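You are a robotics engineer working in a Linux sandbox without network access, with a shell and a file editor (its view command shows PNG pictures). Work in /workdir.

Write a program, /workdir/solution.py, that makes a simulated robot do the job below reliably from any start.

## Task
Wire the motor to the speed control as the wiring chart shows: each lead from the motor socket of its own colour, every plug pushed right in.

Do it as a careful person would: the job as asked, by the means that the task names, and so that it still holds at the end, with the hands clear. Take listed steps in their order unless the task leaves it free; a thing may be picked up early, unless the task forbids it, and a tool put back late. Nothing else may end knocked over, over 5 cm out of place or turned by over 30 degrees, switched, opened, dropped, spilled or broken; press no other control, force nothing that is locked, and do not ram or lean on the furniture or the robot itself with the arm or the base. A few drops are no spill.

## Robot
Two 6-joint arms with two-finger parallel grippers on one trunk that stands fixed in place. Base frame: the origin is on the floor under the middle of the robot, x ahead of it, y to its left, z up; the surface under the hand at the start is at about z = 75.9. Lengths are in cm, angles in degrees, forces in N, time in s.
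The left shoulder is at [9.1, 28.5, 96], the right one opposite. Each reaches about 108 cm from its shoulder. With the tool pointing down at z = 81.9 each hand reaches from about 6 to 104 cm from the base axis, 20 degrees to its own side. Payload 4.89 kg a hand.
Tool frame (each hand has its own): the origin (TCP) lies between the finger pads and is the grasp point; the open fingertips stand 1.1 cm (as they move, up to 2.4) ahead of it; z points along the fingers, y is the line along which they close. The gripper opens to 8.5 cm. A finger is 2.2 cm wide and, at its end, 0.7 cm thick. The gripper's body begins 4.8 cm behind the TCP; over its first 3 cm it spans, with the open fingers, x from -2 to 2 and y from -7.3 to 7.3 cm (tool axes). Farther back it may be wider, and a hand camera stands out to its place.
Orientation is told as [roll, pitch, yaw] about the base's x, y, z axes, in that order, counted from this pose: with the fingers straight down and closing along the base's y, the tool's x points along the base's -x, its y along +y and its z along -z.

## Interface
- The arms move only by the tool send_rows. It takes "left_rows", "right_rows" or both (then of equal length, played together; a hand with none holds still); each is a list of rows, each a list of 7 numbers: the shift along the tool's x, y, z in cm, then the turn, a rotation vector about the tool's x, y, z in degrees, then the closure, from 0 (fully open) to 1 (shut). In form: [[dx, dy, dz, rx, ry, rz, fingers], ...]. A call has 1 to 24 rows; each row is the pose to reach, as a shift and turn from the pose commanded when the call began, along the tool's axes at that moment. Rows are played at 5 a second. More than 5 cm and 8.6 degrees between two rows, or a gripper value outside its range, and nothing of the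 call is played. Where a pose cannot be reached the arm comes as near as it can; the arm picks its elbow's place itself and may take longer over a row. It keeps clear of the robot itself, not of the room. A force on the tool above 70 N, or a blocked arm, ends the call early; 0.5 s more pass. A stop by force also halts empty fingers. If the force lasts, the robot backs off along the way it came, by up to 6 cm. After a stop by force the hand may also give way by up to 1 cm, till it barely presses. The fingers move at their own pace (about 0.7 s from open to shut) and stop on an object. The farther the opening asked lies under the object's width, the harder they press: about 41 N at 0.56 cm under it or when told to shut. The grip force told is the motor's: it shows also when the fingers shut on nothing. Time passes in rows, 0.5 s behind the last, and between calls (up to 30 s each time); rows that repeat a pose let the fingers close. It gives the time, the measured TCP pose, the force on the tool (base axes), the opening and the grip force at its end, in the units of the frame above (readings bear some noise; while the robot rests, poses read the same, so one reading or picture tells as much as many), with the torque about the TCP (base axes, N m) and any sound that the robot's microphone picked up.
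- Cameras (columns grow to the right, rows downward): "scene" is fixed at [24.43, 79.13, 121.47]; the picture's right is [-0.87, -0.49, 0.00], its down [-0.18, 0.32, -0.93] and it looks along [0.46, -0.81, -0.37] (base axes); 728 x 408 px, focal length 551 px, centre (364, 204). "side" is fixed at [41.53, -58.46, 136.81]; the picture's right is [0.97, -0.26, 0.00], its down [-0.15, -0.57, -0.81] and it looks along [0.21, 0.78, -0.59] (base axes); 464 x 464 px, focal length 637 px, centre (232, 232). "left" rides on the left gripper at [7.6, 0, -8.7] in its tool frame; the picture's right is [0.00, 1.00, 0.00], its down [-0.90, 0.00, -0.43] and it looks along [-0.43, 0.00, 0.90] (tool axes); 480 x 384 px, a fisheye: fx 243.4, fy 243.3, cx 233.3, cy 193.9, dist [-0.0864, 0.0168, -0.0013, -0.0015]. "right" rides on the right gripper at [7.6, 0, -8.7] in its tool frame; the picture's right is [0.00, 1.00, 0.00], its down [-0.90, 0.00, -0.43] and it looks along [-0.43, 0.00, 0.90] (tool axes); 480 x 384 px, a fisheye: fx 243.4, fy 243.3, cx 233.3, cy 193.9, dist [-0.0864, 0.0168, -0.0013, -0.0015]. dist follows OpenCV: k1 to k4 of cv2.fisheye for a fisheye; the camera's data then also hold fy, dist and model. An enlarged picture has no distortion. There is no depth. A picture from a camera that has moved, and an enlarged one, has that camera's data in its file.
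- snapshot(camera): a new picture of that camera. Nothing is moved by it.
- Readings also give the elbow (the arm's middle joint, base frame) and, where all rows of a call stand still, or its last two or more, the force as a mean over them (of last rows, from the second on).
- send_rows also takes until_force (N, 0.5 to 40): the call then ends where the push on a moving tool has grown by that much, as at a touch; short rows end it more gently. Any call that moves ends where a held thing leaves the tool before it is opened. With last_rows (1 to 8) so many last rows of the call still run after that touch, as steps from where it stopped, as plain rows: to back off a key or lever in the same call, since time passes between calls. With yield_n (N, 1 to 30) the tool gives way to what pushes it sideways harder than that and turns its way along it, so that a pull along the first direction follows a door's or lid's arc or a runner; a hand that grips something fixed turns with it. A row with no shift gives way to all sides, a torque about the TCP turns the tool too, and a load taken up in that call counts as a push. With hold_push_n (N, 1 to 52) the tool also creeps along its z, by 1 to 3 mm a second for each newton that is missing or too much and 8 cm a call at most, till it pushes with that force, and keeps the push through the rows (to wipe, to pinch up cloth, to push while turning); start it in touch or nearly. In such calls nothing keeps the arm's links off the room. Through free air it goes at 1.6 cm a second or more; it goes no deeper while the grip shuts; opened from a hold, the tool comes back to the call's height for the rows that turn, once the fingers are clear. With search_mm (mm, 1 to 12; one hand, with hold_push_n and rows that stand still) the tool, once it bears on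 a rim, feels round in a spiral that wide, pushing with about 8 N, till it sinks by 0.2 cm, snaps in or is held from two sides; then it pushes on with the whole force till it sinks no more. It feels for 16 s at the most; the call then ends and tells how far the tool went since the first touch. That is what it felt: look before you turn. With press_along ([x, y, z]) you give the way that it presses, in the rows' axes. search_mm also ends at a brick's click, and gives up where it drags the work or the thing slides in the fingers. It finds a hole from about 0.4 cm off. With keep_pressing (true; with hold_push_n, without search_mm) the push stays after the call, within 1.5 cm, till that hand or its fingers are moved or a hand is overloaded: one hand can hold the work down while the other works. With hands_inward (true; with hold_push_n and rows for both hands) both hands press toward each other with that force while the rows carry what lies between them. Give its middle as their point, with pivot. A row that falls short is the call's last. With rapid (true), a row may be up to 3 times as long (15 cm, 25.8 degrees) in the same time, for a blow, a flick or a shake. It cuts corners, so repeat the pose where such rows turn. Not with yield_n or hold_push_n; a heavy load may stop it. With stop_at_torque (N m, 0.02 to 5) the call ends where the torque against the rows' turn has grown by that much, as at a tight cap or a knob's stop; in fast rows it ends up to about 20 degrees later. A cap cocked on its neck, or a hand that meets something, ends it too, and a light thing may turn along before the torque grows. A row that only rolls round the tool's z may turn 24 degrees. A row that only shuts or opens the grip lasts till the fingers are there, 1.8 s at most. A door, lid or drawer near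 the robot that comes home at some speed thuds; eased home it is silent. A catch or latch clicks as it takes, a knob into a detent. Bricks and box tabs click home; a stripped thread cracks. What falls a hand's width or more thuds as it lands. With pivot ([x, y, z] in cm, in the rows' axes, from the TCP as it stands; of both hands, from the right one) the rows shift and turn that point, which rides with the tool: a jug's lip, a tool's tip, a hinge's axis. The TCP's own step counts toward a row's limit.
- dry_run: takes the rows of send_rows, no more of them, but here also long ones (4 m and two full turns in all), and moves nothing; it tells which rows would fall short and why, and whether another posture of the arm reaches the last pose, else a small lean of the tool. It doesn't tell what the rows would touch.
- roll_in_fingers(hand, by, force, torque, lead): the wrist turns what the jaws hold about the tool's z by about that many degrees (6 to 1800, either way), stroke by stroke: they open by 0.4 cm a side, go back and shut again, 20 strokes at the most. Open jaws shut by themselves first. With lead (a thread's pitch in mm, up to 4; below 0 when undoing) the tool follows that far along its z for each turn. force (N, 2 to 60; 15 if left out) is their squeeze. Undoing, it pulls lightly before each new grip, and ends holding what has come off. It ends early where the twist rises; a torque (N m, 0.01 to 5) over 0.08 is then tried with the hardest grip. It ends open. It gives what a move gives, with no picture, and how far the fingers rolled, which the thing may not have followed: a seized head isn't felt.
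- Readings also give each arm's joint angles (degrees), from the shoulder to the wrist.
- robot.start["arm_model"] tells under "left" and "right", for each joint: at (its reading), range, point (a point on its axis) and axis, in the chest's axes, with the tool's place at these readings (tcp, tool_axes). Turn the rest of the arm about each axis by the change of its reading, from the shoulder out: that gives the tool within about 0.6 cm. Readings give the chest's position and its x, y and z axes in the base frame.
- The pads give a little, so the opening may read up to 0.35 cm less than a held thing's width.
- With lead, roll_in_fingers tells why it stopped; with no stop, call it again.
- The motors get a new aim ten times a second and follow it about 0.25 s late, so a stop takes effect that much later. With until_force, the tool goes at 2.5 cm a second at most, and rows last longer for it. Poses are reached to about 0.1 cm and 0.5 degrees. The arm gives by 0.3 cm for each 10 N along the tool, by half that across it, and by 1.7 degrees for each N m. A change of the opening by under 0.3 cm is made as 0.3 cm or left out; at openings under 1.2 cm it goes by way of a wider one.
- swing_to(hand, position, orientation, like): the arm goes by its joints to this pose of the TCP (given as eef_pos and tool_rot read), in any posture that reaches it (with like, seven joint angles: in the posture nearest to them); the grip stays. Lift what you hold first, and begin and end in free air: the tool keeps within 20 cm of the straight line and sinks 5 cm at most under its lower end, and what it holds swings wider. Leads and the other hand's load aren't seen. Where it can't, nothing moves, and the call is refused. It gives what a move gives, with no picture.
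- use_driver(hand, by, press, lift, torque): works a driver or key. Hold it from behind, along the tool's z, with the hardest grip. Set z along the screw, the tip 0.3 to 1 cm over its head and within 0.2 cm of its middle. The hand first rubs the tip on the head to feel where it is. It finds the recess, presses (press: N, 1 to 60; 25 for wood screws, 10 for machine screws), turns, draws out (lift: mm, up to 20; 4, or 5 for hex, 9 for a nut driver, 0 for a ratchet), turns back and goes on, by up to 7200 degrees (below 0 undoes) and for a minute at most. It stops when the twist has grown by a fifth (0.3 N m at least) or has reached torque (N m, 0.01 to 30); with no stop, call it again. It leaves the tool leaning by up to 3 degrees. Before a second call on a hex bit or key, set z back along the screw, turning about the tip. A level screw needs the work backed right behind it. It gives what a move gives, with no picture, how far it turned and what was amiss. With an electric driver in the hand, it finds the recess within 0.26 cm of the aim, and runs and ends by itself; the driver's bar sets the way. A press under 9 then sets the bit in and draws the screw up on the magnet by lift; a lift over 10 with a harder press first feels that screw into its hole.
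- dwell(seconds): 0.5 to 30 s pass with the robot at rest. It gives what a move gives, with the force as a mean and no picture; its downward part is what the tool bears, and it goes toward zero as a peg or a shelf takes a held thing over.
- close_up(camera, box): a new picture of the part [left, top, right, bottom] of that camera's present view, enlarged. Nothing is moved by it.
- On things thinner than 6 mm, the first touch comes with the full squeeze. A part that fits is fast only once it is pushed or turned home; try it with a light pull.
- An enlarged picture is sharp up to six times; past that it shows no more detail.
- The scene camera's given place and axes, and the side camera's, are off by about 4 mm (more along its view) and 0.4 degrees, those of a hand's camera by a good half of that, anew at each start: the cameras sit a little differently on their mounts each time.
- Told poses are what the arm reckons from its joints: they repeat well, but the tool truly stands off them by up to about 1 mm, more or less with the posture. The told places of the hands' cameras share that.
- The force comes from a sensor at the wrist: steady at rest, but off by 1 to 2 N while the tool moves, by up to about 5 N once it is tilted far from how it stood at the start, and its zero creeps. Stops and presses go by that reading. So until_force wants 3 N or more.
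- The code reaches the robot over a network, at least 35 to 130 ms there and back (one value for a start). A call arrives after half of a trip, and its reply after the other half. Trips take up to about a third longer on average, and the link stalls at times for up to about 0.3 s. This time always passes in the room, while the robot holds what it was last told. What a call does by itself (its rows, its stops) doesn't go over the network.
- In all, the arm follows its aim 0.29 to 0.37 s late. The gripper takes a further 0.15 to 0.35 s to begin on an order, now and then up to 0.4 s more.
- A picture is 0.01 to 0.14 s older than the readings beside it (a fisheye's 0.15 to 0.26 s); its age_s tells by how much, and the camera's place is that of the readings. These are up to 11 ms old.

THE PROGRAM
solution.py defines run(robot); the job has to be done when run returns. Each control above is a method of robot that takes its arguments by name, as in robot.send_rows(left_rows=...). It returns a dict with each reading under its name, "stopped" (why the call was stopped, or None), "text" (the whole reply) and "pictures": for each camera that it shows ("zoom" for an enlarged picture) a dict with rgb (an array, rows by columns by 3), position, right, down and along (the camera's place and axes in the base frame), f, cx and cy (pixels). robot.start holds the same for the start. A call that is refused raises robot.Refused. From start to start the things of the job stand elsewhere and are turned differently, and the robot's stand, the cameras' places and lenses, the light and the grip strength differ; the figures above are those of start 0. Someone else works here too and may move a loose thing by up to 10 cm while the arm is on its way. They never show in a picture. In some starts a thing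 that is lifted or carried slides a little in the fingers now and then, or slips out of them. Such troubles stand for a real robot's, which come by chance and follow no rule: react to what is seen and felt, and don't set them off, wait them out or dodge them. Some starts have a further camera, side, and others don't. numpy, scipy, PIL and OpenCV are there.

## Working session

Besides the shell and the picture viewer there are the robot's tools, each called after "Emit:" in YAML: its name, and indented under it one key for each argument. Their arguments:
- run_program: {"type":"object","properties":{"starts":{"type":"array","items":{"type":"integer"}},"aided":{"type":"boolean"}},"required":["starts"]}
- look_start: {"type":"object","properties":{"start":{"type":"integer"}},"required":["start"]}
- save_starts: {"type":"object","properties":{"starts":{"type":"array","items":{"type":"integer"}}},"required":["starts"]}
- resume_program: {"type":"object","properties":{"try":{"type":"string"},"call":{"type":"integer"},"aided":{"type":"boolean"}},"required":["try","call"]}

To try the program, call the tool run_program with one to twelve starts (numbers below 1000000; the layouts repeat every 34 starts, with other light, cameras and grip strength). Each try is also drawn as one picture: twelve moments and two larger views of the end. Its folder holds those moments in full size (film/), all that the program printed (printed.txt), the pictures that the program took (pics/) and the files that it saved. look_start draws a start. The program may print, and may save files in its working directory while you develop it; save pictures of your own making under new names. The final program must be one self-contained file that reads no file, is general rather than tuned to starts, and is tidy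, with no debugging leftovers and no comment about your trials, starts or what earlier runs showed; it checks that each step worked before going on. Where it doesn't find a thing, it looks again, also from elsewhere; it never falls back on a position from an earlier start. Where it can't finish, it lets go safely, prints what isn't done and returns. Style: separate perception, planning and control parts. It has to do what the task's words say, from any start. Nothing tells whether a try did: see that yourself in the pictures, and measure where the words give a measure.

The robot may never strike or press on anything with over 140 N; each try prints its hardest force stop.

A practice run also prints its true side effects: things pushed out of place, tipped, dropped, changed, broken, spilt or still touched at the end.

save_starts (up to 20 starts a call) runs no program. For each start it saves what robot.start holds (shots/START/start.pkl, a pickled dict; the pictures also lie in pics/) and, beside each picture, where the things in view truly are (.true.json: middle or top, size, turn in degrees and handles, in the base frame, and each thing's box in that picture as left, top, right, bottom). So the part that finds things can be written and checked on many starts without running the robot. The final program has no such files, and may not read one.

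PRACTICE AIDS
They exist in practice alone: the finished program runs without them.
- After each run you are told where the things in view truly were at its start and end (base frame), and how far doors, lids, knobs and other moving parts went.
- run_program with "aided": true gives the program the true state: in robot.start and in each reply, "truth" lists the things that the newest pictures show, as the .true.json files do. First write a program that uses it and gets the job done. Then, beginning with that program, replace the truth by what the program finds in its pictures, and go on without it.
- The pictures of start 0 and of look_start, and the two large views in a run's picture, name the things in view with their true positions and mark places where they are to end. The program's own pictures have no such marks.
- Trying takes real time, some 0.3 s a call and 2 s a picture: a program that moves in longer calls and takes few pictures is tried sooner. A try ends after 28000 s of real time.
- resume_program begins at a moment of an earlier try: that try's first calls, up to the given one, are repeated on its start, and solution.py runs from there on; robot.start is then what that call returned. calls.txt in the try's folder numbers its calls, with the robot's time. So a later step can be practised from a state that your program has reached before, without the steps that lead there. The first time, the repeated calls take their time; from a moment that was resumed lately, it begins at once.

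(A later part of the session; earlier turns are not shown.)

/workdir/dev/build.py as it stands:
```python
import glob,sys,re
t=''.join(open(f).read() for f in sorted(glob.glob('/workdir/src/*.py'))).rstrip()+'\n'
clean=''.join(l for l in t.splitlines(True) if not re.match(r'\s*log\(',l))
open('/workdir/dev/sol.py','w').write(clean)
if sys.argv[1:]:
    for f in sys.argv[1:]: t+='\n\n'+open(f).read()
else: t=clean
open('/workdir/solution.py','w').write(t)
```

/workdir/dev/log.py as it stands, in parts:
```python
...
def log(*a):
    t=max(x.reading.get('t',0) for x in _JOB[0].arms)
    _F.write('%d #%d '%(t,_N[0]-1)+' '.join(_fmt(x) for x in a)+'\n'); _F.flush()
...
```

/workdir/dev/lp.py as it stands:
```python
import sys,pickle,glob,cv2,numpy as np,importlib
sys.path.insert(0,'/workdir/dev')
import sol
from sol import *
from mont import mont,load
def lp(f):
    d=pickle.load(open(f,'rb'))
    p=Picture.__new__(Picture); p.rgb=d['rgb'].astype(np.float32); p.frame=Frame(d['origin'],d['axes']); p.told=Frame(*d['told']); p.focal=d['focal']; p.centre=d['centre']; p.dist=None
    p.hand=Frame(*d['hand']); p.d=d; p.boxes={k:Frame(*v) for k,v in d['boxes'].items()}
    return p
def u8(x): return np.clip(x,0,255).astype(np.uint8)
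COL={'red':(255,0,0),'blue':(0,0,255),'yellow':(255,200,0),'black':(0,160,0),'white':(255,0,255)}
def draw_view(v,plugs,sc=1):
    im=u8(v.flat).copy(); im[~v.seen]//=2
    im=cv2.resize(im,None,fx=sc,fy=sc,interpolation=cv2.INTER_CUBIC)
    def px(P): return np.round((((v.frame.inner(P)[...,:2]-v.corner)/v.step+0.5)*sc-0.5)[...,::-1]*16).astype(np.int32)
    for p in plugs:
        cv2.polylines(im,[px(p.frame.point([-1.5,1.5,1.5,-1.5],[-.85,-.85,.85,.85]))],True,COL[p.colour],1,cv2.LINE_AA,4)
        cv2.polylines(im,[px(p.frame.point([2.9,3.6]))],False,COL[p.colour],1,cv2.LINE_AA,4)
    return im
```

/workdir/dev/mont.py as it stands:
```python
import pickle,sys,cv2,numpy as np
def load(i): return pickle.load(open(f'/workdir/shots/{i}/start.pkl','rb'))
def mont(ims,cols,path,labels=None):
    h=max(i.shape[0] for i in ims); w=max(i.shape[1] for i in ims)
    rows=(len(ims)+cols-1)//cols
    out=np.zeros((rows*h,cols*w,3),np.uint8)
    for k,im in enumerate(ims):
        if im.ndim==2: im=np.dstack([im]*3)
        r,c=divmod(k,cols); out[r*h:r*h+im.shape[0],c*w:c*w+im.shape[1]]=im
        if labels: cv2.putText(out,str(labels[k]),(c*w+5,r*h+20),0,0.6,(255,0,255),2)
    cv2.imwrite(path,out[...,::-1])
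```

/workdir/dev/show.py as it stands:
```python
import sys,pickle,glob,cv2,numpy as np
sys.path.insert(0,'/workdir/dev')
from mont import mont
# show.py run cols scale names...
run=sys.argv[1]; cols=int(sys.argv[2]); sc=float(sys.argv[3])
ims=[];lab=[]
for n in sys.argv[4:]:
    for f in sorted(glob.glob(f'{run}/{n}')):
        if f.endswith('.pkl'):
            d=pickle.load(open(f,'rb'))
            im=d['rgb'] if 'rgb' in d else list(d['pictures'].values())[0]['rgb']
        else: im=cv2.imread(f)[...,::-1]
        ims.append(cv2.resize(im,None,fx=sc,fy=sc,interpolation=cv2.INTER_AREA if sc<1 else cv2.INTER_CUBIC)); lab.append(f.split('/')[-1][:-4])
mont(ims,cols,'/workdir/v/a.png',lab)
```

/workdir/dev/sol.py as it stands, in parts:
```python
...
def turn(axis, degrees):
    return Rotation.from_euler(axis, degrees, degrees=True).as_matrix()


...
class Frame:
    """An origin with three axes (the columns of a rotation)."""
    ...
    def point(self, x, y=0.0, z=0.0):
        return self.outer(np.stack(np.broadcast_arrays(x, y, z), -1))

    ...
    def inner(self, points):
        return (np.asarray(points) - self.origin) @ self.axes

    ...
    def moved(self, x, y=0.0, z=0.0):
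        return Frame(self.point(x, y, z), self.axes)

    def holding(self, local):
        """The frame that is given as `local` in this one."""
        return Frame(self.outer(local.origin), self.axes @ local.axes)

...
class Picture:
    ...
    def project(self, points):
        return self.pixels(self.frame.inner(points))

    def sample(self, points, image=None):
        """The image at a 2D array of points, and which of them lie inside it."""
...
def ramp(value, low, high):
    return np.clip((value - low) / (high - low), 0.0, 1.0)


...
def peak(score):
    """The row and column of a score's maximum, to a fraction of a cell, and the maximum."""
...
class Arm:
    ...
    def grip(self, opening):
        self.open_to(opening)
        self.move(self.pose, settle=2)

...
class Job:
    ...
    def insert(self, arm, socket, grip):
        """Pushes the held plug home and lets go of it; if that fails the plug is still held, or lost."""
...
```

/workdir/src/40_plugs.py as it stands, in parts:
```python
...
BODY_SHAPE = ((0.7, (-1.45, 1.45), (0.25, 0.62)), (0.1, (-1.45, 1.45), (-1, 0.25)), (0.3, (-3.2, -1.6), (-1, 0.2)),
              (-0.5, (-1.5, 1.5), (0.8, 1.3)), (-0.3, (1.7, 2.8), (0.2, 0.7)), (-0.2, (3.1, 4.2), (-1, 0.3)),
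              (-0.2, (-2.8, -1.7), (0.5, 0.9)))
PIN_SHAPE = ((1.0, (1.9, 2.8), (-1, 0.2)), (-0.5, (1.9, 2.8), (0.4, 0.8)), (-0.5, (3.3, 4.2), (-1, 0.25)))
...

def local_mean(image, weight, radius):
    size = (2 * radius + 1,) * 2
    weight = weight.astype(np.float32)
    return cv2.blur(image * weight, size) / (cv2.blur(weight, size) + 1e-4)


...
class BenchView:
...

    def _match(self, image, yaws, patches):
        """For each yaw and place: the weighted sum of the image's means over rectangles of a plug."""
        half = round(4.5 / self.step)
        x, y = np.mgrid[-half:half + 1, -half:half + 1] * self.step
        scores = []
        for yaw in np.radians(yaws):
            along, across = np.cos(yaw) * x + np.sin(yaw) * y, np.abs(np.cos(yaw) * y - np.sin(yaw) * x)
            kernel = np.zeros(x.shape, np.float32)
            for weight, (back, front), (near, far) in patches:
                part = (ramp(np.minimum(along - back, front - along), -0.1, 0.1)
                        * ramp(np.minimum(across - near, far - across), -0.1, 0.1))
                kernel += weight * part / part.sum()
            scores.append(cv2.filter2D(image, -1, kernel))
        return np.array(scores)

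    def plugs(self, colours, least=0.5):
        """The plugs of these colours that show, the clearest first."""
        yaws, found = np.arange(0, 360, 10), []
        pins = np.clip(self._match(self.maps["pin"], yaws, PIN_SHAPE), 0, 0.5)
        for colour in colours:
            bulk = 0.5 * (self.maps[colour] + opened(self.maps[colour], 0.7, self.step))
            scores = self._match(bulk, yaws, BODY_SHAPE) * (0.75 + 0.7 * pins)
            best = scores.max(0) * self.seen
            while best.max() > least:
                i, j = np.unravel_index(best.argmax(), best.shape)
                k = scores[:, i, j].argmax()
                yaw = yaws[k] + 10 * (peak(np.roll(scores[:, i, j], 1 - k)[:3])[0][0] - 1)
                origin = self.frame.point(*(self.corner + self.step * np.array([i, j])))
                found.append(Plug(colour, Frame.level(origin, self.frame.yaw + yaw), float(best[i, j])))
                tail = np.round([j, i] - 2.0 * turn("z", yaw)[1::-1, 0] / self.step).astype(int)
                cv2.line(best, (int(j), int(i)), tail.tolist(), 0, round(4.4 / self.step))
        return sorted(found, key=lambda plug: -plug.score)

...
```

```bash
cd /workdir && cat > dev/lg.sh <<'EOF'
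grep -v "plugs \|close \|survey" $1/log.txt | cut -c1-170 | awk '/NEXT/{printf "\n"} {printf "%s | ", $0}' | sed 's/[0-9]* #[0-9]* \(grasp\|down\|grip\|carry\|hole\|probe\|push\|held\|  !\)/\1/g; s/carry True 1.[0-9]* None | //g; s/  ! heard: snap | //g'; echo
EOF
sh dev/lg.sh runs/010_start4
```

```text
14 #3 fit right [0.05 0.04 0.05 0.09 -0.04 -0.02] 0.18 | 14 #3 control [61.57 -41.00 75.94] -45.22 [black yellow red blue white] 0.97 | 23 #6 fit right [0.04 0.05 0.05 0.12 -0.04 -0.03] 0.17 | 23 #6 motor [45.30 -57.25 75.94] -45.15 [yellow black red white blue] 1.00 | 
26 #9 NEXT  [yel -14.6 -3.7 90 1.07] control 0 | grasp [2.40 0.00 [0.25 0.00 -2.22]] | down [-0.02 0.01 0.02] False | grip 1.33 23.10 | hole 0.00 -0.02 1.25 | probe 0 0 [0.47 -0.05 -0.02] False | push [1.44 -0.04 -0.04] True | 
65 #15 NEXT  [red -1.2 3.9 92 0.92] control 0 | grasp None | 77 #16 touch [-0.04 0.03 -0.02] | 79 #16 dragged [1.15 0.04 -0.04] [-1.10 0.40 2.40] stopped in row 6 (right hand): the force on the tool passed its limit at 70 N (the readings are from after the | 
83 #19 NEXT  [red -1.2 -36.7 -85 0.76] motor 0 | grasp None | 94 #20 touch [-0.03 0.00 0.03] | 99 #20 dragged [5.26 0.05 0.66] [0.30 -0.30 0.80] None | 
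103 #23 NEXT  [red -1.8 4.1 93 0.87] control 1 | grasp None | 115 #24 touch [-0.05 0.05 -0.01] | 119 #24 dragged [4.65 0.03 -0.14] [-0.90 -2.70 9.50] None | 
123 #27 NEXT  [red -3.9 -36.7 -92 0.93] motor 1 | grasp None | 135 #28 touch [-0.01 0.01 0.01] | 138 #28 dragged [2.65 -0.01 0.02] [2.60 -1.60 6.40] None | 
142 #31 NEXT  [red -4.9 4.1 97 0.97] control 2 | grasp [2.40 0.79 [0.25 -0.00 -2.22]] | down [0.00 0.04 -0.04] False | grip 1.33 22.90 | hole 0.01 -0.01 1.22 | probe 0 0 [0.41 -0.04 -0.17] False | push [1.42 -0.05 -0.17] True | 
181 #37 NEXT  [red -5.0 -32.2 -69 1.13] motor 2 | grasp [2.40 0.53 [0.25 0.00 -2.22]] | down [-0.03 -0.03 -0.50] True | 
197 #41 NEXT  [bla -10.9 4.8 88 0.89] control 0 | grasp [2.40 0.00 [0.25 0.00 -2.22]] | down [-0.03 0.01 -0.00] False | grip 1.33 22.80 | hole 0.00 -0.02 1.27 | probe 0 0 [0.46 -0.07 -0.07] False | push [1.52 -0.02 -0.12] True | 
237 #47 NEXT  [blu -6.0 10.7 90 1.06] control 0 | grasp [2.40 0.14 [0.25 -0.00 -2.22]] | down [0.01 0.03 0.03] False | grip 1.33 23.00 | hole -0.01 -0.03 1.22 | probe 0 0 [0.42 -0.06 -0.06] False | push [1.37 -0.02 -0.16] True | 
276 #53 NEXT  [blu -7.9 -29.8 -81 1.04] motor 0 | grasp [1.90 1.66 [0.70 -0.00 -2.22]] | down [-0.07 -0.05 -0.08] False | grip 1.27 22.60 | hole 0.01 -0.02 1.21 | probe 0 0 [0.40 -0.02 -0.12] False | push [1.43 -0.04 -0.18] True | 
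317 #59 NEXT  [whi -9.0 13.5 88 0.72] control 0 | grasp [2.40 0.02 [0.25 0.00 -2.22]] | down [-0.01 -0.05 0.07] False | grip 1.33 22.30 | hole -0.02 -0.04 1.26 | probe 0 0 [0.49 -0.05 -0.09] False | push [1.55 -0.03 -0.12] True | 
355 #65 NEXT  [whi -13.5 -26.2 -97 0.82] motor 0 | grasp [2.40 0.61 [0.70 -0.00 -2.22]] | down [-0.00 -0.01 0.05] False | grip 1.33 22.90 | hole -0.01 -0.04 1.29 | probe 0 0 [0.45 -0.04 -0.03] False | push [1.45 -0.04 -0.15] True | 
393 #71 NEXT  [bla -14.6 -37.8 -79 0.96] motor 0 | grasp [2.40 1.96 [0.25 0.00 -2.29]] | down [-0.10 -0.06 0.02] False | grip 1.40 22.40 | hole 0.01 -0.01 1.11 | probe 0 0 [0.37 -0.02 -0.06] True | push [1.70 -0.03 -0.07] True | 
433 #77 NEXT  [red -5.0 -32.2 -62 1.03] motor 3 | grasp [2.40 0.49 [0.25 -0.00 -2.22]] | down [-0.06 0.02 0.01] False | grip 1.36 22.60 | hole 0.01 -0.06 1.19 | probe 0 0 [0.49 -0.03 -0.03] False | push [1.49 -0.03 -0.10] True | 
472 #83 NEXT  [yel -9.9 -34.9 -68 1.07] motor 0 | grasp [2.40 0.00 [0.25 0.00 -2.22]] | down [-0.08 -0.08 0.00] False | grip 1.33 23.00 | hole 0.01 -0.02 1.24 | probe 0 0 [0.50 -0.07 -0.06] False | push [1.55 -0.04 -0.15] True | 
```

```bash
cd /workdir && python3 - <<'EOF'
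import sys; sys.path.insert(0,'/workdir/dev')
from lp import *
ims=[];lab=[]
for f in sorted(glob.glob('runs/010_start13/*in_hand.pkl'))[:7]+sorted(glob.glob('runs/010_start4/*in_hand.pkl'))[4:9]:
    p=lp(f); g=p.hand.holding(Frame(*p.d['note']['grip'])); im=u8(p.rgb).copy()
    for X in ((2.9,0,0),(1.5,.65,.65),(1.5,-.65,.65),(-1.5,.65,.65),(-1.5,-.65,.65),(-1.5,.65,-.65),(-1.5,-.65,-.65)):
        cv2.circle(im,tuple(np.round(p.project(g.point(*X))).astype(int).tolist()),2,(0,255,0),-1)
    ims.append(im[40:,100:380]); lab.append(f[14:20])
mont(ims,6,'v/a.png',lab)
print(p.focal,p.d['truth'] and type(p.d['truth']))
EOF
```

```text
[1108.6 1108.6] <class 'list'>
```

View /workdir/v/a.png

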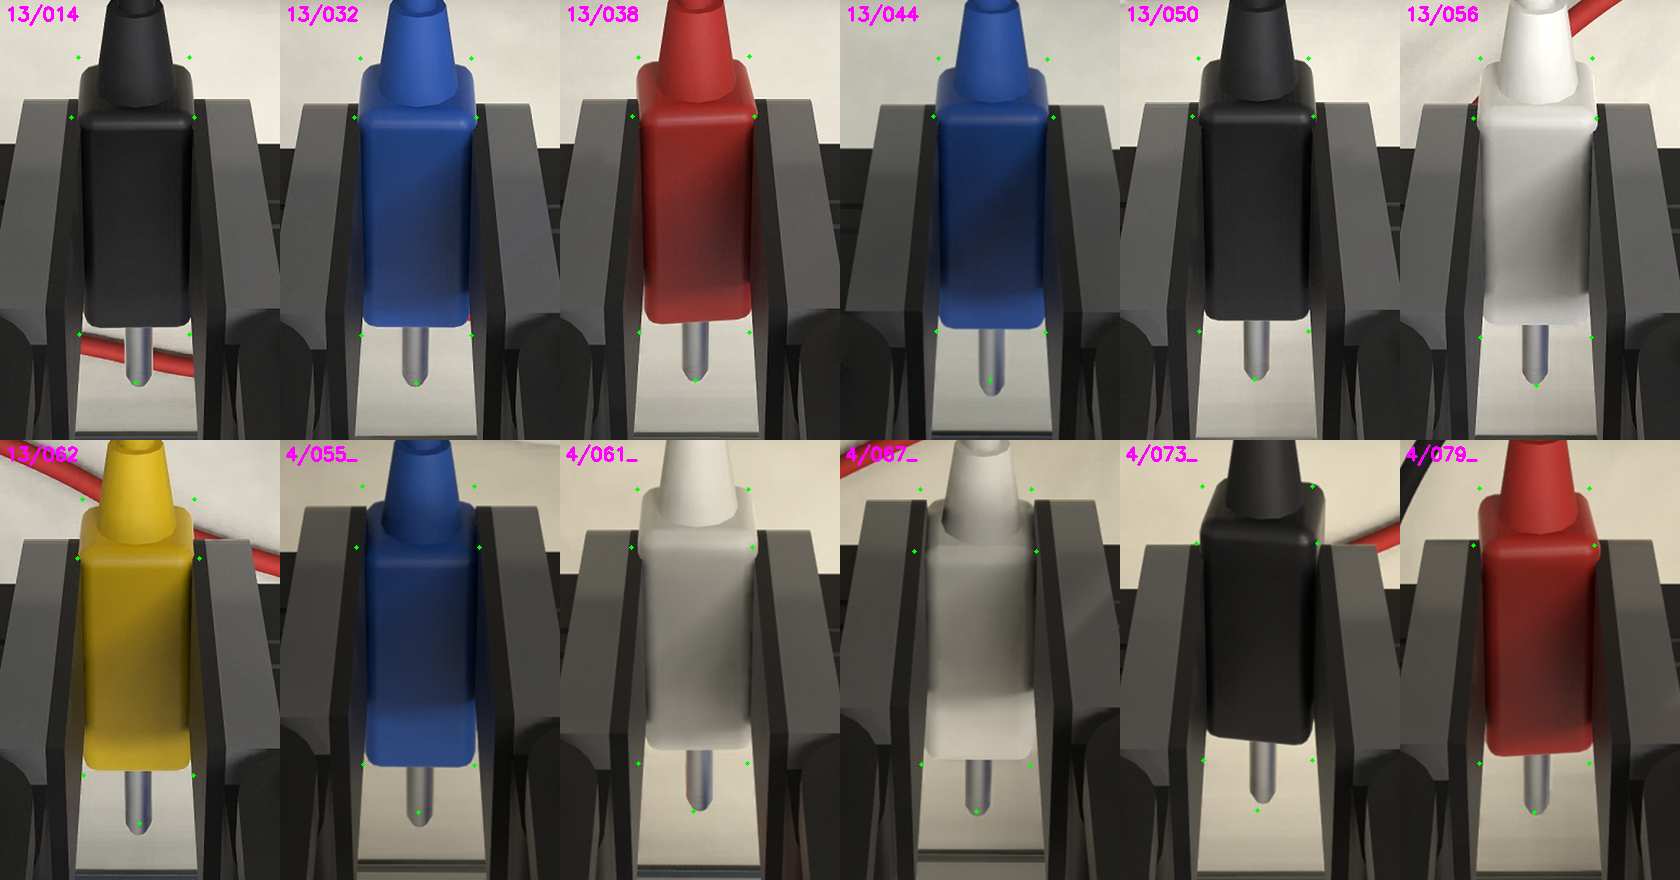

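```bash
cd /workdir && python3 - <<'EOF'
s=open('src/40_plugs.py').read()
a=s.index('    def _match'); b=s.index('    def plugs')
s=s[:a]+s[b:]
s=s.replace('self._match(self.maps["pin"], yaws, PIN_SHAPE)','[match(self.maps["pin"], PIN_SHAPE, self.step, yaw) for yaw in yaws]')
s=s.replace('self._match(bulk, yaws, BODY_SHAPE)','np.array([match(bulk, BODY_SHAPE, self.step, yaw) for yaw in yaws])')
s=s.replace('''def local_mean(''','''def match(image, shape, step, yaw=0.0):
    """For each place: the weighted sum of the image's means over a shape's rectangles."""
    half = int(np.abs([(*along, across[1]) for _, along, across in shape]).max() / step) + 3
    x, y = np.mgrid[-half:half + 1, -half:half + 1] * step
    cos, sin = np.cos(np.radians(yaw)), np.sin(np.radians(yaw))
    along, across = cos * x + sin * y, np.abs(cos * y - sin * x)
    kernel = np.zeros(x.shape, np.float32)
    for weight, (back, front), (near, far) in shape:
        part = (ramp(np.minimum(along - back, front - along), -step, step)
                * ramp(np.minimum(across - near, far - across), -step, step))
        kernel += weight * part / part.sum()
    return cv2.filter2D(image, -1, kernel)


def local_mean(''')
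s+='''# The edges of a held plug that its own camera sees: the pin's tip, the top of the body's front and the
# bottom of its rear. Each has the middle and the radius of its rounding, and shapes for crosswise and
# lengthwise edges.
HELD_EDGES = (
    ((2.80, 0.0, 0.12), [(1, (-0.01, 0.01), (-1, 0.06))],
     [(0.8, (-0.55, -0.2), (0.14, 0.17)), (-0.8, (0.1, 0.45), (0.14, 0.17))]),
    ((1.32, 0.47, 0.18), [(1, (-0.01, 0.01), (-1, 0.5))],
     [(0.4, (0.1, 0.45), (0.14, 0.17)), (-0.4, (-0.45, -0.1), (0.14, 0.17))]),
    ((-1.32, -0.47, -0.18), [(1, (-0.01, 0.01), (0.42, 0.5))],
     [(0.3, (0.15, 0.35), (0.58, 0.64)), (-0.3, (-0.35, -0.1), (0.58, 0.64))]))


def fit_held(picture, hand, grip):
    """How a plug that was taken as `grip` now sits in the hand, and how clearly its least clear edge shows."""
    step, level, first = 0.02, grip.origin[2], -4.5
    x, y = np.meshgrid(np.arange(first, 5.5, step), np.arange(-45, 46) * step, indexing="ij")
    flat = cv2.GaussianBlur(np.log(picture.sample(hand.point(x, y, level))[0] + 30), (0, 0), 1.0)
    crosswise, lengthwise = (g / (g + 1.5) for g in np.linalg.norm(np.gradient(flat, step, axis=(0, 1)), axis=-1))
    scores = [(match(crosswise, ends, step) + match(lengthwise, sides, step))[:, 33:58] for _, ends, sides in HELD_EDGES]
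    camera = hand.inner(picture.frame.origin)

    def rows(along, height, pitch):
        """Where the edges show if the plug's axis passes the TCP at this height and tips down by `pitch`."""
        cos, sin = np.cos(np.radians(pitch)), np.sin(np.radians(pitch))
        for (forward, up, radius), _, _ in HELD_EDGES:
            ahead = (along + forward) * cos + up * sin - camera[0]
            below = camera[2] - height + (along + forward) * sin - up * cos
            slope = np.tan(np.arctan2(ahead, below) + radius / np.hypot(ahead, below))
            yield (camera[0] + slope * (camera[2] - level) - first) / step

    usual, spread = np.array([grip.origin[0], level, 0.0]), np.array([0.3, 0.08, 4.0])
    trials = np.meshgrid(*(u + np.linspace(-r, r, n) for u, r, n in zip(usual, (1.2, 0.6, 25), (61, 21, 41))))
    trial_rows = [np.clip(np.round(r).astype(int), 5, len(x) - 6).ravel() for r in rows(*trials)]
    oddness = sum(((t.ravel() - u) / s) ** 2 for t, u, s in zip(trials, usual, spread))
    total = sum(ndimage.maximum_filter1d(s, 3, axis=0)[r] for s, r in zip(scores, trial_rows))
    trial, column = np.unravel_index((total - 0.03 * np.sqrt(oddness)[:, None]).argmax(), total.shape)
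    peaks = [peak(s[r[trial] - 4:r[trial] + 5, max(column - 2, 0):column + 3]) for s, r in zip(scores, trial_rows)]
    seen = np.array([r[trial] - 4 + place[0] for r, (place, _) in zip(trial_rows, peaks)])
    along, height, pitch = least_squares(
        lambda v: np.concatenate([(np.array(list(rows(*v))) - seen) / 0.7, (v - usual) / spread]), usual, loss="soft_l1").x
    sideways = (peaks[0][0][1] + max(column - 2, 0) - 12) * step
    DEBUG[:] = [seen * step + first, np.array(list(rows(*usual))) * step + first, [c for _, c in peaks]]
    return (Frame(np.array([0, sideways, height]), turn("y", pitch)).moved(along), min(clarity for _, clarity in peaks))


DEBUG = []


'''
open('src/40_plugs.py','w').write(s)
EOF
python3 dev/build.py dev/log.py; cat > /tmp/h.py <<'EOF'
import sys,time; sys.path.insert(0,'/workdir/dev')
from lp import *
ims=[];lab=[]
for f in sorted(glob.glob(sys.argv[1]+'/*in_hand.pkl')):
    p=lp(f); g0=Frame(*p.d['note']['grip']); g,cl=fit_held(p,p.hand,g0)
    pitch=Rotation.from_matrix(g.axes).as_euler('xyz',degrees=True)[1]
    s,n,c=sol.DEBUG; col=p.d['note']['socket'][0]
    tr=''
    if p.d['truth']:
        T=[p.hand.inner(t['centre']) for t in p.d['truth'] if t['name']==col+' plug']; T=min(T,key=np.linalg.norm) if T else None
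        if T is not None: tr=np.round(g.point(0.2)-T,2)
    print(f[9:-17],p.d['side'][0],col[:3],'dx %.2f y %.2f dz %.2f p %.1f'%(*(g.origin-g0.origin),pitch),'pin %.3f len %.3f'%((s-n)[0]-(s-n)[1],(s-n)[1]-(s-n)[2]),np.round(c,2),tr)
    im=u8(p.rgb).copy()
    for u in s: cv2.line(im,*[tuple(np.round(p.project(p.hand.point(u,g.origin[1]+y,g0.origin[2]))).astype(int).tolist()) for y in(-.5,.5)],(0,255,0),1)
    ims.append(cv2.resize(im[40:,150:330],None,fx=.7,fy=.7,interpolation=cv2.INTER_AREA)); lab.append(f[14:-17])
mont(ims,13,'v/a.png',lab)
EOF
python3 /tmp/h.py 'runs/010*'
```

```text
start0/011 l red dx -0.04 y 0.12 dz -0.13 p -0.3 pin 0.025 len -0.075 [1.52 1.05 1.03] [ 0.13 -0.02 -0.15]
start0/017 l bla dx 0.10 y 0.04 dz -0.09 p -0.2 pin 0.016 len -0.048 [1.46 1.23 1.19] [ 0.13  0.06 -0.15]
start0/023 l blu dx 0.16 y 0.05 dz -0.09 p 0.2 pin 0.001 len -0.046 [1.48 1.19 1.16] [ 0.07  0.09 -0.16]
start0/029 l blu dx 0.46 y -0.02 dz -0.06 p -1.2 pin 0.039 len 0.021 [1.43 1.19 1.11] [ 0.13 -0.03 -0.11]
start0/035 l red dx 0.08 y 0.00 dz -0.10 p 0.0 pin 0.009 len -0.059 [1.49 1.21 1.16] [ 0.14  0.05 -0.15]
start0/041 l whi dx 0.16 y 0.01 dz -0.02 p -1.1 pin 0.039 len 0.021 [1.33 0.87 1.04] [ 0.05  0.01 -0.02]
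start0/047 l bla dx 0.05 y 0.01 dz -0.12 p -0.4 pin 0.026 len -0.065 [1.39 1.21 1.18] [ 0.11  0.03 -0.15]
start0/053 l whi dx 0.06 y 0.03 dz -0.07 p 0.1 pin 0.002 len -0.041 [1.49 0.92 1.03] [ 0.08  0.05 -0.09]
start0/059 l yel dx -0.00 y 0.06 dz -0.12 p -1.1 pin 0.051 len -0.056 [1.39 1.17 1.09] [ 0.04  0.04 -0.08]
start0/065 l yel dx 0.19 y 0.02 dz -0.11 p 0.0 pin 0.009 len -0.057 [1.34 1.17 1.14] [ 0.08  0.01 -0.08]
start13/014 r bla dx 0.07 y 0.05 dz -0.08 p -0.1 pin 0.011 len -0.046 [1.46 1.22 1.19] [ 0.07  0.05 -0.09]
start13/032 r blu dx 0.05 y -0.02 dz -0.08 p -0.1 pin 0.011 len -0.044 [1.5  1.21 1.17] [ 0.08 -0.05 -0.12]
start13/038 r red dx 0.02 y -0.00 dz -0.08 p 0.0 pin 0.008 len -0.051 [1.48 1.19 1.15] [ 0.05 -0.02 -0.05]
start13/044 l blu dx 0.12 y 0.01 dz -0.11 p -4.0 pin 0.155 len -0.005 [1.42 1.2  1.15] [ 0.05  0.03 -0.05]
start13/050 r bla dx -0.01 y 0.02 dz -0.07 p -0.4 pin 0.023 len -0.042 [1.44 1.25 1.18] [ 0.07 -0.02 -0.13]
start13/056 r whi dx -0.00 y -0.02 dz -0.07 p 0.6 pin -0.015 len -0.055 [1.43 0.93 0.84] [ 0.04  0.01 -0.06]
start13/062 r yel dx 0.08 y -0.02 dz -0.08 p -2.6 pin 0.104 len -0.008 [1.42 1.2  1.05] [ 0.09  0.   -0.11]
start13/068 r yel dx -0.03 y 0.01 dz -0.11 p -0.3 pin 0.022 len -0.063 [1.36 1.21 1.15] [ 0.08  0.03 -0.13]
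start4/011 r yel dx 0.09 y 0.06 dz -0.08 p 0.1 pin 0.004 len -0.046 [1.48 1.22 1.11] [ 0.12  0.03 -0.07]
start4/033 r red dx 0.11 y 0.07 dz -0.01 p -0.4 pin 0.011 len 0.009 [1.45 1.23 1.09] [ 0.13  0.11 -0.19]
start4/043 r bla dx 0.06 y 0.03 dz -0.07 p -0.7 pin 0.031 len -0.027 [1.35 1.25 1.14] [ 0.11  0.04 -0.12]
start4/049 r blu dx 0.16 y 0.05 dz -0.05 p 0.1 pin -0.004 len -0.020 [1.49 1.22 1.15] [ 0.14  0.05 -0.12]
start4/055 r blu dx 0.14 y 0.01 dz -0.02 p -0.9 pin 0.033 len 0.014 [1.46 1.21 1.11] [ 0.07  0.   -0.14]
start4/061 r whi dx -0.08 y 0.07 dz -0.04 p -0.7 pin 0.033 len -0.021 [1.51 0.98 0.96] [ 0.1  -0.01 -0.03]
start4/067 r whi dx 0.10 y 0.02 dz -0.07 p 0.4 pin -0.009 len -0.044 [1.37 1.05 1.04] [ 0.14  0.04 -0.08]
start4/073 r bla dx -0.08 y 0.06 dz -0.14 p -0.3 pin 0.023 len -0.081 [1.54 1.15 1.15] [ 0.15  0.05 -0.18]
start4/079 r red dx 0.04 y 0.02 dz -0.08 p -0.2 pin 0.014 len -0.044 [1.39 1.19 1.15] [ 0.14  0.05 -0.15]
start4/085 r yel dx 0.02 y 0.05 dz -0.09 p -0.4 pin 0.025 len -0.048 [1.31 1.2  1.15] [ 0.11 -0.03 -0.16]
start8/011 l red dx 0.23 y 0.07 dz -0.14 p 0.2 pin 0.007 len -0.071 [1.43 1.06 1.08] [ 0.09 -0.04 -0.18]
start8/017 l blu dx 0.12 y -0.04 dz -0.11 p 0.1 pin 0.004 len -0.061 [1.49 1.19 1.13] [ 0.04 -0.   -0.04]
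start8/023 r blu dx 0.23 y 0.04 dz -0.12 p 0.0 pin 0.007 len -0.061 [1.48 1.21 1.06] [ 0.05  0.05 -0.17]
start8/029 r whi dx 0.06 y 0.03 dz -0.12 p 0.2 pin 0.005 len -0.070 [1.38 0.89 0.95] [-0.03  0.08 -0.16]
start8/039 r red dx 0.06 y -0.04 dz -0.14 p 0.7 pin -0.011 len -0.091 [1.4  0.96 1.05] [ 0.03  0.03 -0.15]
start8/045 r bla dx 0.10 y 0.02 dz -0.15 p -0.1 pin 0.016 len -0.084 [1.38 1.22 1.2 ] [ 0.03  0.06 -0.12]
start8/051 r yel dx 0.05 y 0.01 dz -0.16 p -0.3 pin 0.025 len -0.087 [1.36 1.19 1.14] [ 0.07  0.01 -0.23]
start8/057 r bla dx 0.07 y 0.05 dz -0.16 p 0.3 pin 0.001 len -0.092 [1.48 1.24 1.19] [ 0.03  0.09 -0.23]
start8/063 r yel dx 0.10 y 0.06 dz -0.14 p -0.0 pin 0.011 len -0.078 [1.4  1.2  1.09] [ 0.03  0.04 -0.22]
start8/069 l whi dx 0.20 y -0.05 dz -0.03 p 0.3 pin -0.016 len -0.004 [1.49 0.83 1.06] [ 0.07 -0.04 -0.04]
```

```bash
cd /workdir && sed -i 's/((-1.32, -0.47, -0.18), \[/((-1.28, -0.44, -0.18), [/' src/40_plugs.py && python3 dev/build.py dev/log.py && python3 /tmp/h.py 'runs/010*' | awk '{dx+=$5;dz+=$9;p+=$11;n++} END{print dx/n,dz/n,p/n}'; sed -n 36,46p runs/010_start4/calls.txt | cut -c1-220
python3 dev/show.py runs/010_start4 4 0.9 '01[6]_*.pkl' '020_*.pkl' '024_*.pkl' '028_*.pkl' '032_*.pkl' '038_*.pkl'
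```

```text
-0.0147368 0.00315789 -0.513158
36 65.4 s close_up
37 65.5 s close_up
38 65.6 s close_up
39 70.4 s send_rows
40 70.5 s close_up
41 74.9 s send_rows
42 77.5 s send_rows
43 79.2 s send_rows
44 80.3 s send_rows
45 83.0 s send_rows
46 83.1 s close_up
```

View /workdir/v/a.png

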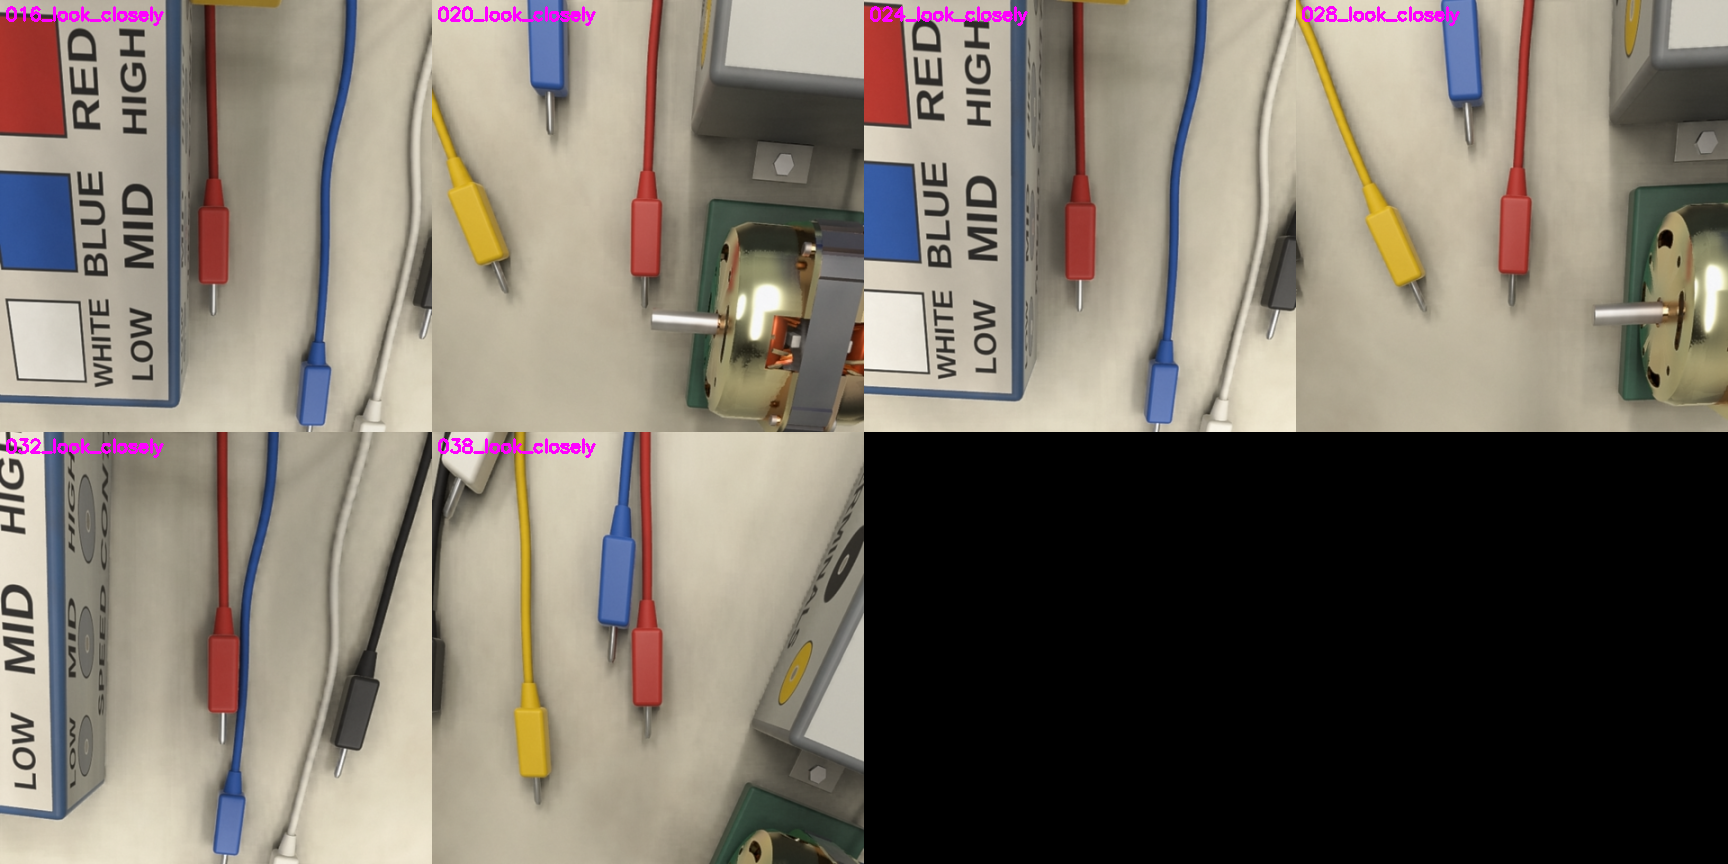

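```bash
cd /workdir && ls && wc -l src/*.py && cat src/10_head.py src/20_picture.py
```

```text
dev
pics
runs
shots
solution.py
src
start0
v
  106 src/10_head.py
  110 src/20_picture.py
  151 src/30_boxes.py
  174 src/40_plugs.py
   83 src/50_reach.py
  148 src/60_plan.py
  119 src/70_arm.py
  305 src/80_job.py
 1196 total
"""Wire the motor to the speed control with five patch leads, as the wiring chart shows.

Lengths are in cm, angles in degrees, forces in N. The file has three parts:
perception (pictures in, places out), planning (places in, poses out) and control
(everything that talks to the robot).
"""
import itertools
from dataclasses import dataclass, field

import cv2
import numpy as np
from scipy import ndimage
from scipy.optimize import least_squares, linear_sum_assignment
from scipy.spatial.transform import Rotation

COLOURS = ("red", "blue", "yellow", "black", "white")
BENCH_Z = 75.9

# The two boxes.
BOX_HALF_WIDTH, BOX_DEPTH, BOX_HEIGHT = 9.4, 8.0, 7.03
SOCKET_PITCH, SOCKET_HEIGHT, DISC_RADIUS, HOLE_RADIUS = 3.6, 4.0, 1.18, 0.2
PATCH_SETBACK, NAME_SETBACK, NAME_HEIGHT = 4.58, 1.38, 5.92

# A plug, measured from the middle of its body; the pin points forward.
BODY_HALF_LENGTH, BODY_HALF_WIDTH, PIN_LENGTH, SLEEVE_LENGTH = 1.5, 0.65, 1.4, 1.0
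CORD_RADIUS, CORD_LENGTH = 0.2, 36.0

UP = np.array([0.0, 0.0, 1.0])


# ======================================================================================
# Geometry
# ======================================================================================

def turn(axis, degrees):
    return Rotation.from_euler(axis, degrees, degrees=True).as_matrix()


def wrap(degrees):
    return (degrees + 180.0) % 360.0 - 180.0


def heading(vector):
    return float(np.degrees(np.arctan2(vector[1], vector[0])))


@dataclass
class Frame:
    """An origin with three axes (the columns of a rotation)."""
    origin: np.ndarray
    axes: np.ndarray

    @staticmethod
    def level(origin, yaw):
        return Frame(np.array(origin, float), turn("z", yaw))

    @property
    def yaw(self):
        return heading(self.axes[:, 0])

    def point(self, x, y=0.0, z=0.0):
        return self.outer(np.stack(np.broadcast_arrays(x, y, z), -1))

    def outer(self, local):
        return self.origin + np.asarray(local) @ self.axes.T

    def inner(self, points):
        return (np.asarray(points) - self.origin) @ self.axes

    def shifted(self, shift):
        return Frame(self.origin + shift, self.axes)

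    def moved(self, x, y=0.0, z=0.0):
        return Frame(self.point(x, y, z), self.axes)

    def holding(self, local):
        """The frame that is given as `local` in this one."""
        return Frame(self.outer(local.origin), self.axes @ local.axes)

    def relative(self, other):
        """`other` as seen from this frame."""
        return Frame(self.inner(other.origin), self.axes.T @ other.axes)

    def inverse(self):
        return Frame(-self.origin @ self.axes, self.axes.T)


@dataclass
class Block:
    """A solid that spans three ranges along a frame's axes."""
    frame: Frame
    xs: tuple
    ys: tuple
    zs: tuple

    @property
    def corners(self):
        return self.frame.outer(list(itertools.product(self.xs, self.ys, self.zs)))

    def distance(self, points):
        """From the solid to the nearest of the points; below 0 if one is inside."""
        local, limits = self.frame.inner(points), np.array([self.xs, self.ys, self.zs])
        beyond = np.maximum(limits[:, 0] - local, local - limits[:, 1])
        return float((np.linalg.norm(np.maximum(beyond, 0), axis=-1) + np.minimum(beyond.max(-1), 0)).min())


# ======================================================================================
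# Perception
# ======================================================================================

class Picture:
    """An image together with the camera that took it."""

    def __init__(self, data):
        self.rgb = np.asarray(data["rgb"], np.float32)
        self.frame = Frame(np.array(data["position"], float),
                           np.column_stack([data["right"], data["down"], data["along"]]))
        self.focal = np.array([data["f"], data.get("fy", data["f"])])
        self.centre = np.array([data["cx"], data["cy"]]) - 0.5
        self.dist = data["dist"] if data.get("model") == "fisheye" else None

    def pixels(self, local):
        """Where points that are given in the camera's own frame appear."""
        across, depth = local[..., :2], local[..., 2:]
        if self.dist is None:
            return self.centre + self.focal * across / np.maximum(depth, 1e-3)
        radius = np.maximum(np.linalg.norm(across, axis=-1, keepdims=True), 1e-9)
        angle = np.minimum(np.arctan2(radius, depth), 1.4)
        bent = angle * (1 + sum(k * angle ** (2 * i + 2) for i, k in enumerate(self.dist)))
        return self.centre + self.focal * across / radius * bent

    def project(self, points):
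        return self.pixels(self.frame.inner(points))

    def sample(self, points, image=None):
        """The image at a 2D array of points, and which of them lie inside it."""
        at = self.project(points).astype(np.float32)
        height, width = self.rgb.shape[:2]
        inside = (at >= 0).all(-1) & (at <= [width - 1, height - 1]).all(-1)
        at = np.clip(at, -2, max(height, width) + 1)
        return cv2.remap(self.rgb if image is None else image, at[..., 0], at[..., 1],
                         cv2.INTER_LINEAR, borderMode=cv2.BORDER_REPLICATE), inside


def ramp(value, low, high):
    return np.clip((value - low) / (high - low), 0.0, 1.0)


def hues(rgb):
    """How red, blue and yellow each pixel is, from 0 to 1."""
    r, g, b = rgb[..., 0], rgb[..., 1], rgb[..., 2]
    top = rgb.max(-1) + 0.04 * rgb.max()
    return {"red": ramp((r - np.maximum(g, b) - np.maximum(g - b, 0)) / top, 0.15, 0.4),
            "blue": ramp((b - np.maximum(r, 0.5 * (r + g))) / top, 0.12, 0.35),
            "yellow": ramp((np.minimum(r, g) - b - 0.5 * np.abs(r - g)) / top, 0.13, 0.33)}


def name_colours(samples):
    """Names five colour samples, each differently; also gives the worst fit, from 0 to 1."""
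    samples = np.asarray(samples, float)
    brightest = samples[samples.min(1).argmax()]
    balanced = samples / np.maximum(brightest, 1.0)
    fit = hues(balanced)
    fit["black"] = 1 - ramp(balanced.max(1), 0.3, 0.6)
    fit["white"] = ramp(balanced.min(1), 0.6, 0.95)
    table = np.column_stack([fit[colour] for colour in COLOURS])
    rows, columns = linear_sum_assignment(-table)
    return [COLOURS[c] for c in columns], float(table[rows, columns].min())


def find_charts(picture):
    """Likely frames of the speed control, found by the colour patches on its top, with their scores.

    A box's frame stands on the bench under its middle socket; x points into the box.
    """
    step, top_z = 0.3, BENCH_Z + BOX_HEIGHT
    x, y = np.meshgrid(np.arange(-20, 125, step), np.arange(-115, 115, step), indexing="ij")
    ground = np.dstack([x, y, np.full_like(x, top_z)])
    flat, inside = picture.sample(ground)
    blobs = []
    for strength in hues(flat).values():
        mask = ndimage.binary_opening((strength > 0.6) & inside, np.ones((4, 4)))
        _, _, stats, middles = cv2.connectedComponentsWithStats(mask.astype(np.uint8))
        areas = stats[:, cv2.CC_STAT_AREA] * step ** 2
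        blobs.append([ground[0, 0, :2] + step * m[::-1] for m in middles[(areas > 2.5) & (areas < 10)]])
    found = []
    for trio in map(np.array, itertools.product(*blobs)):
        if np.ptp(trio, axis=0).max() > 5 * SOCKET_PITCH:
            continue
        for places in itertools.permutations(range(-2, 3), 3):
            design = np.column_stack([np.ones(3), places])
            middle, stride = np.linalg.lstsq(design, trio, rcond=None)[0]
            miss = np.abs(design @ [middle, stride] - trio).max() + abs(np.linalg.norm(stride) - SOCKET_PITCH)
            box = Frame.level([*middle, BENCH_Z], heading(stride) - 90).moved(-PATCH_SETBACK)
            if miss < 0.6 and box.axes[:, 0] @ box.origin > 0:
                found.append((name_colours(chart_patches(picture, box))[1] * chart_paper(picture, box) - 0.5 * miss, box))
    return sorted((f for f in found if f[0] > 0.3), key=lambda f: -f[0])


def chart_patches(picture, control):
    """The colours of the chart's five patches, from right to left."""
    x, y = np.meshgrid(PATCH_SETBACK + np.linspace(-0.6, 0.6, 7), np.linspace(-0.7, 0.7, 7))
    return [np.median(picture.sample(control.point(x, y + k * SOCKET_PITCH, BOX_HEIGHT))[0], axis=(0, 1))
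            for k in range(-2, 3)]


def chart_paper(picture, control):
    """How evenly white the chart is before and behind each of its patches, from 0 to 1."""
    levels = []
    for k, rows in itertools.product(range(-2, 3), (np.linspace(0.8, 3.0, 9), np.linspace(6.1, 7.3, 5))):
        x, y = np.meshgrid(rows, k * SOCKET_PITCH + np.linspace(-1.5, 1.5, 13))
        paper, inside = picture.sample(control.point(x, y, BOX_HEIGHT))
        levels.append(np.percentile(paper.min(-1) * inside, 70))
    return float(ramp(min(levels) / max(*levels, 1.0), 0.4, 0.8))
```

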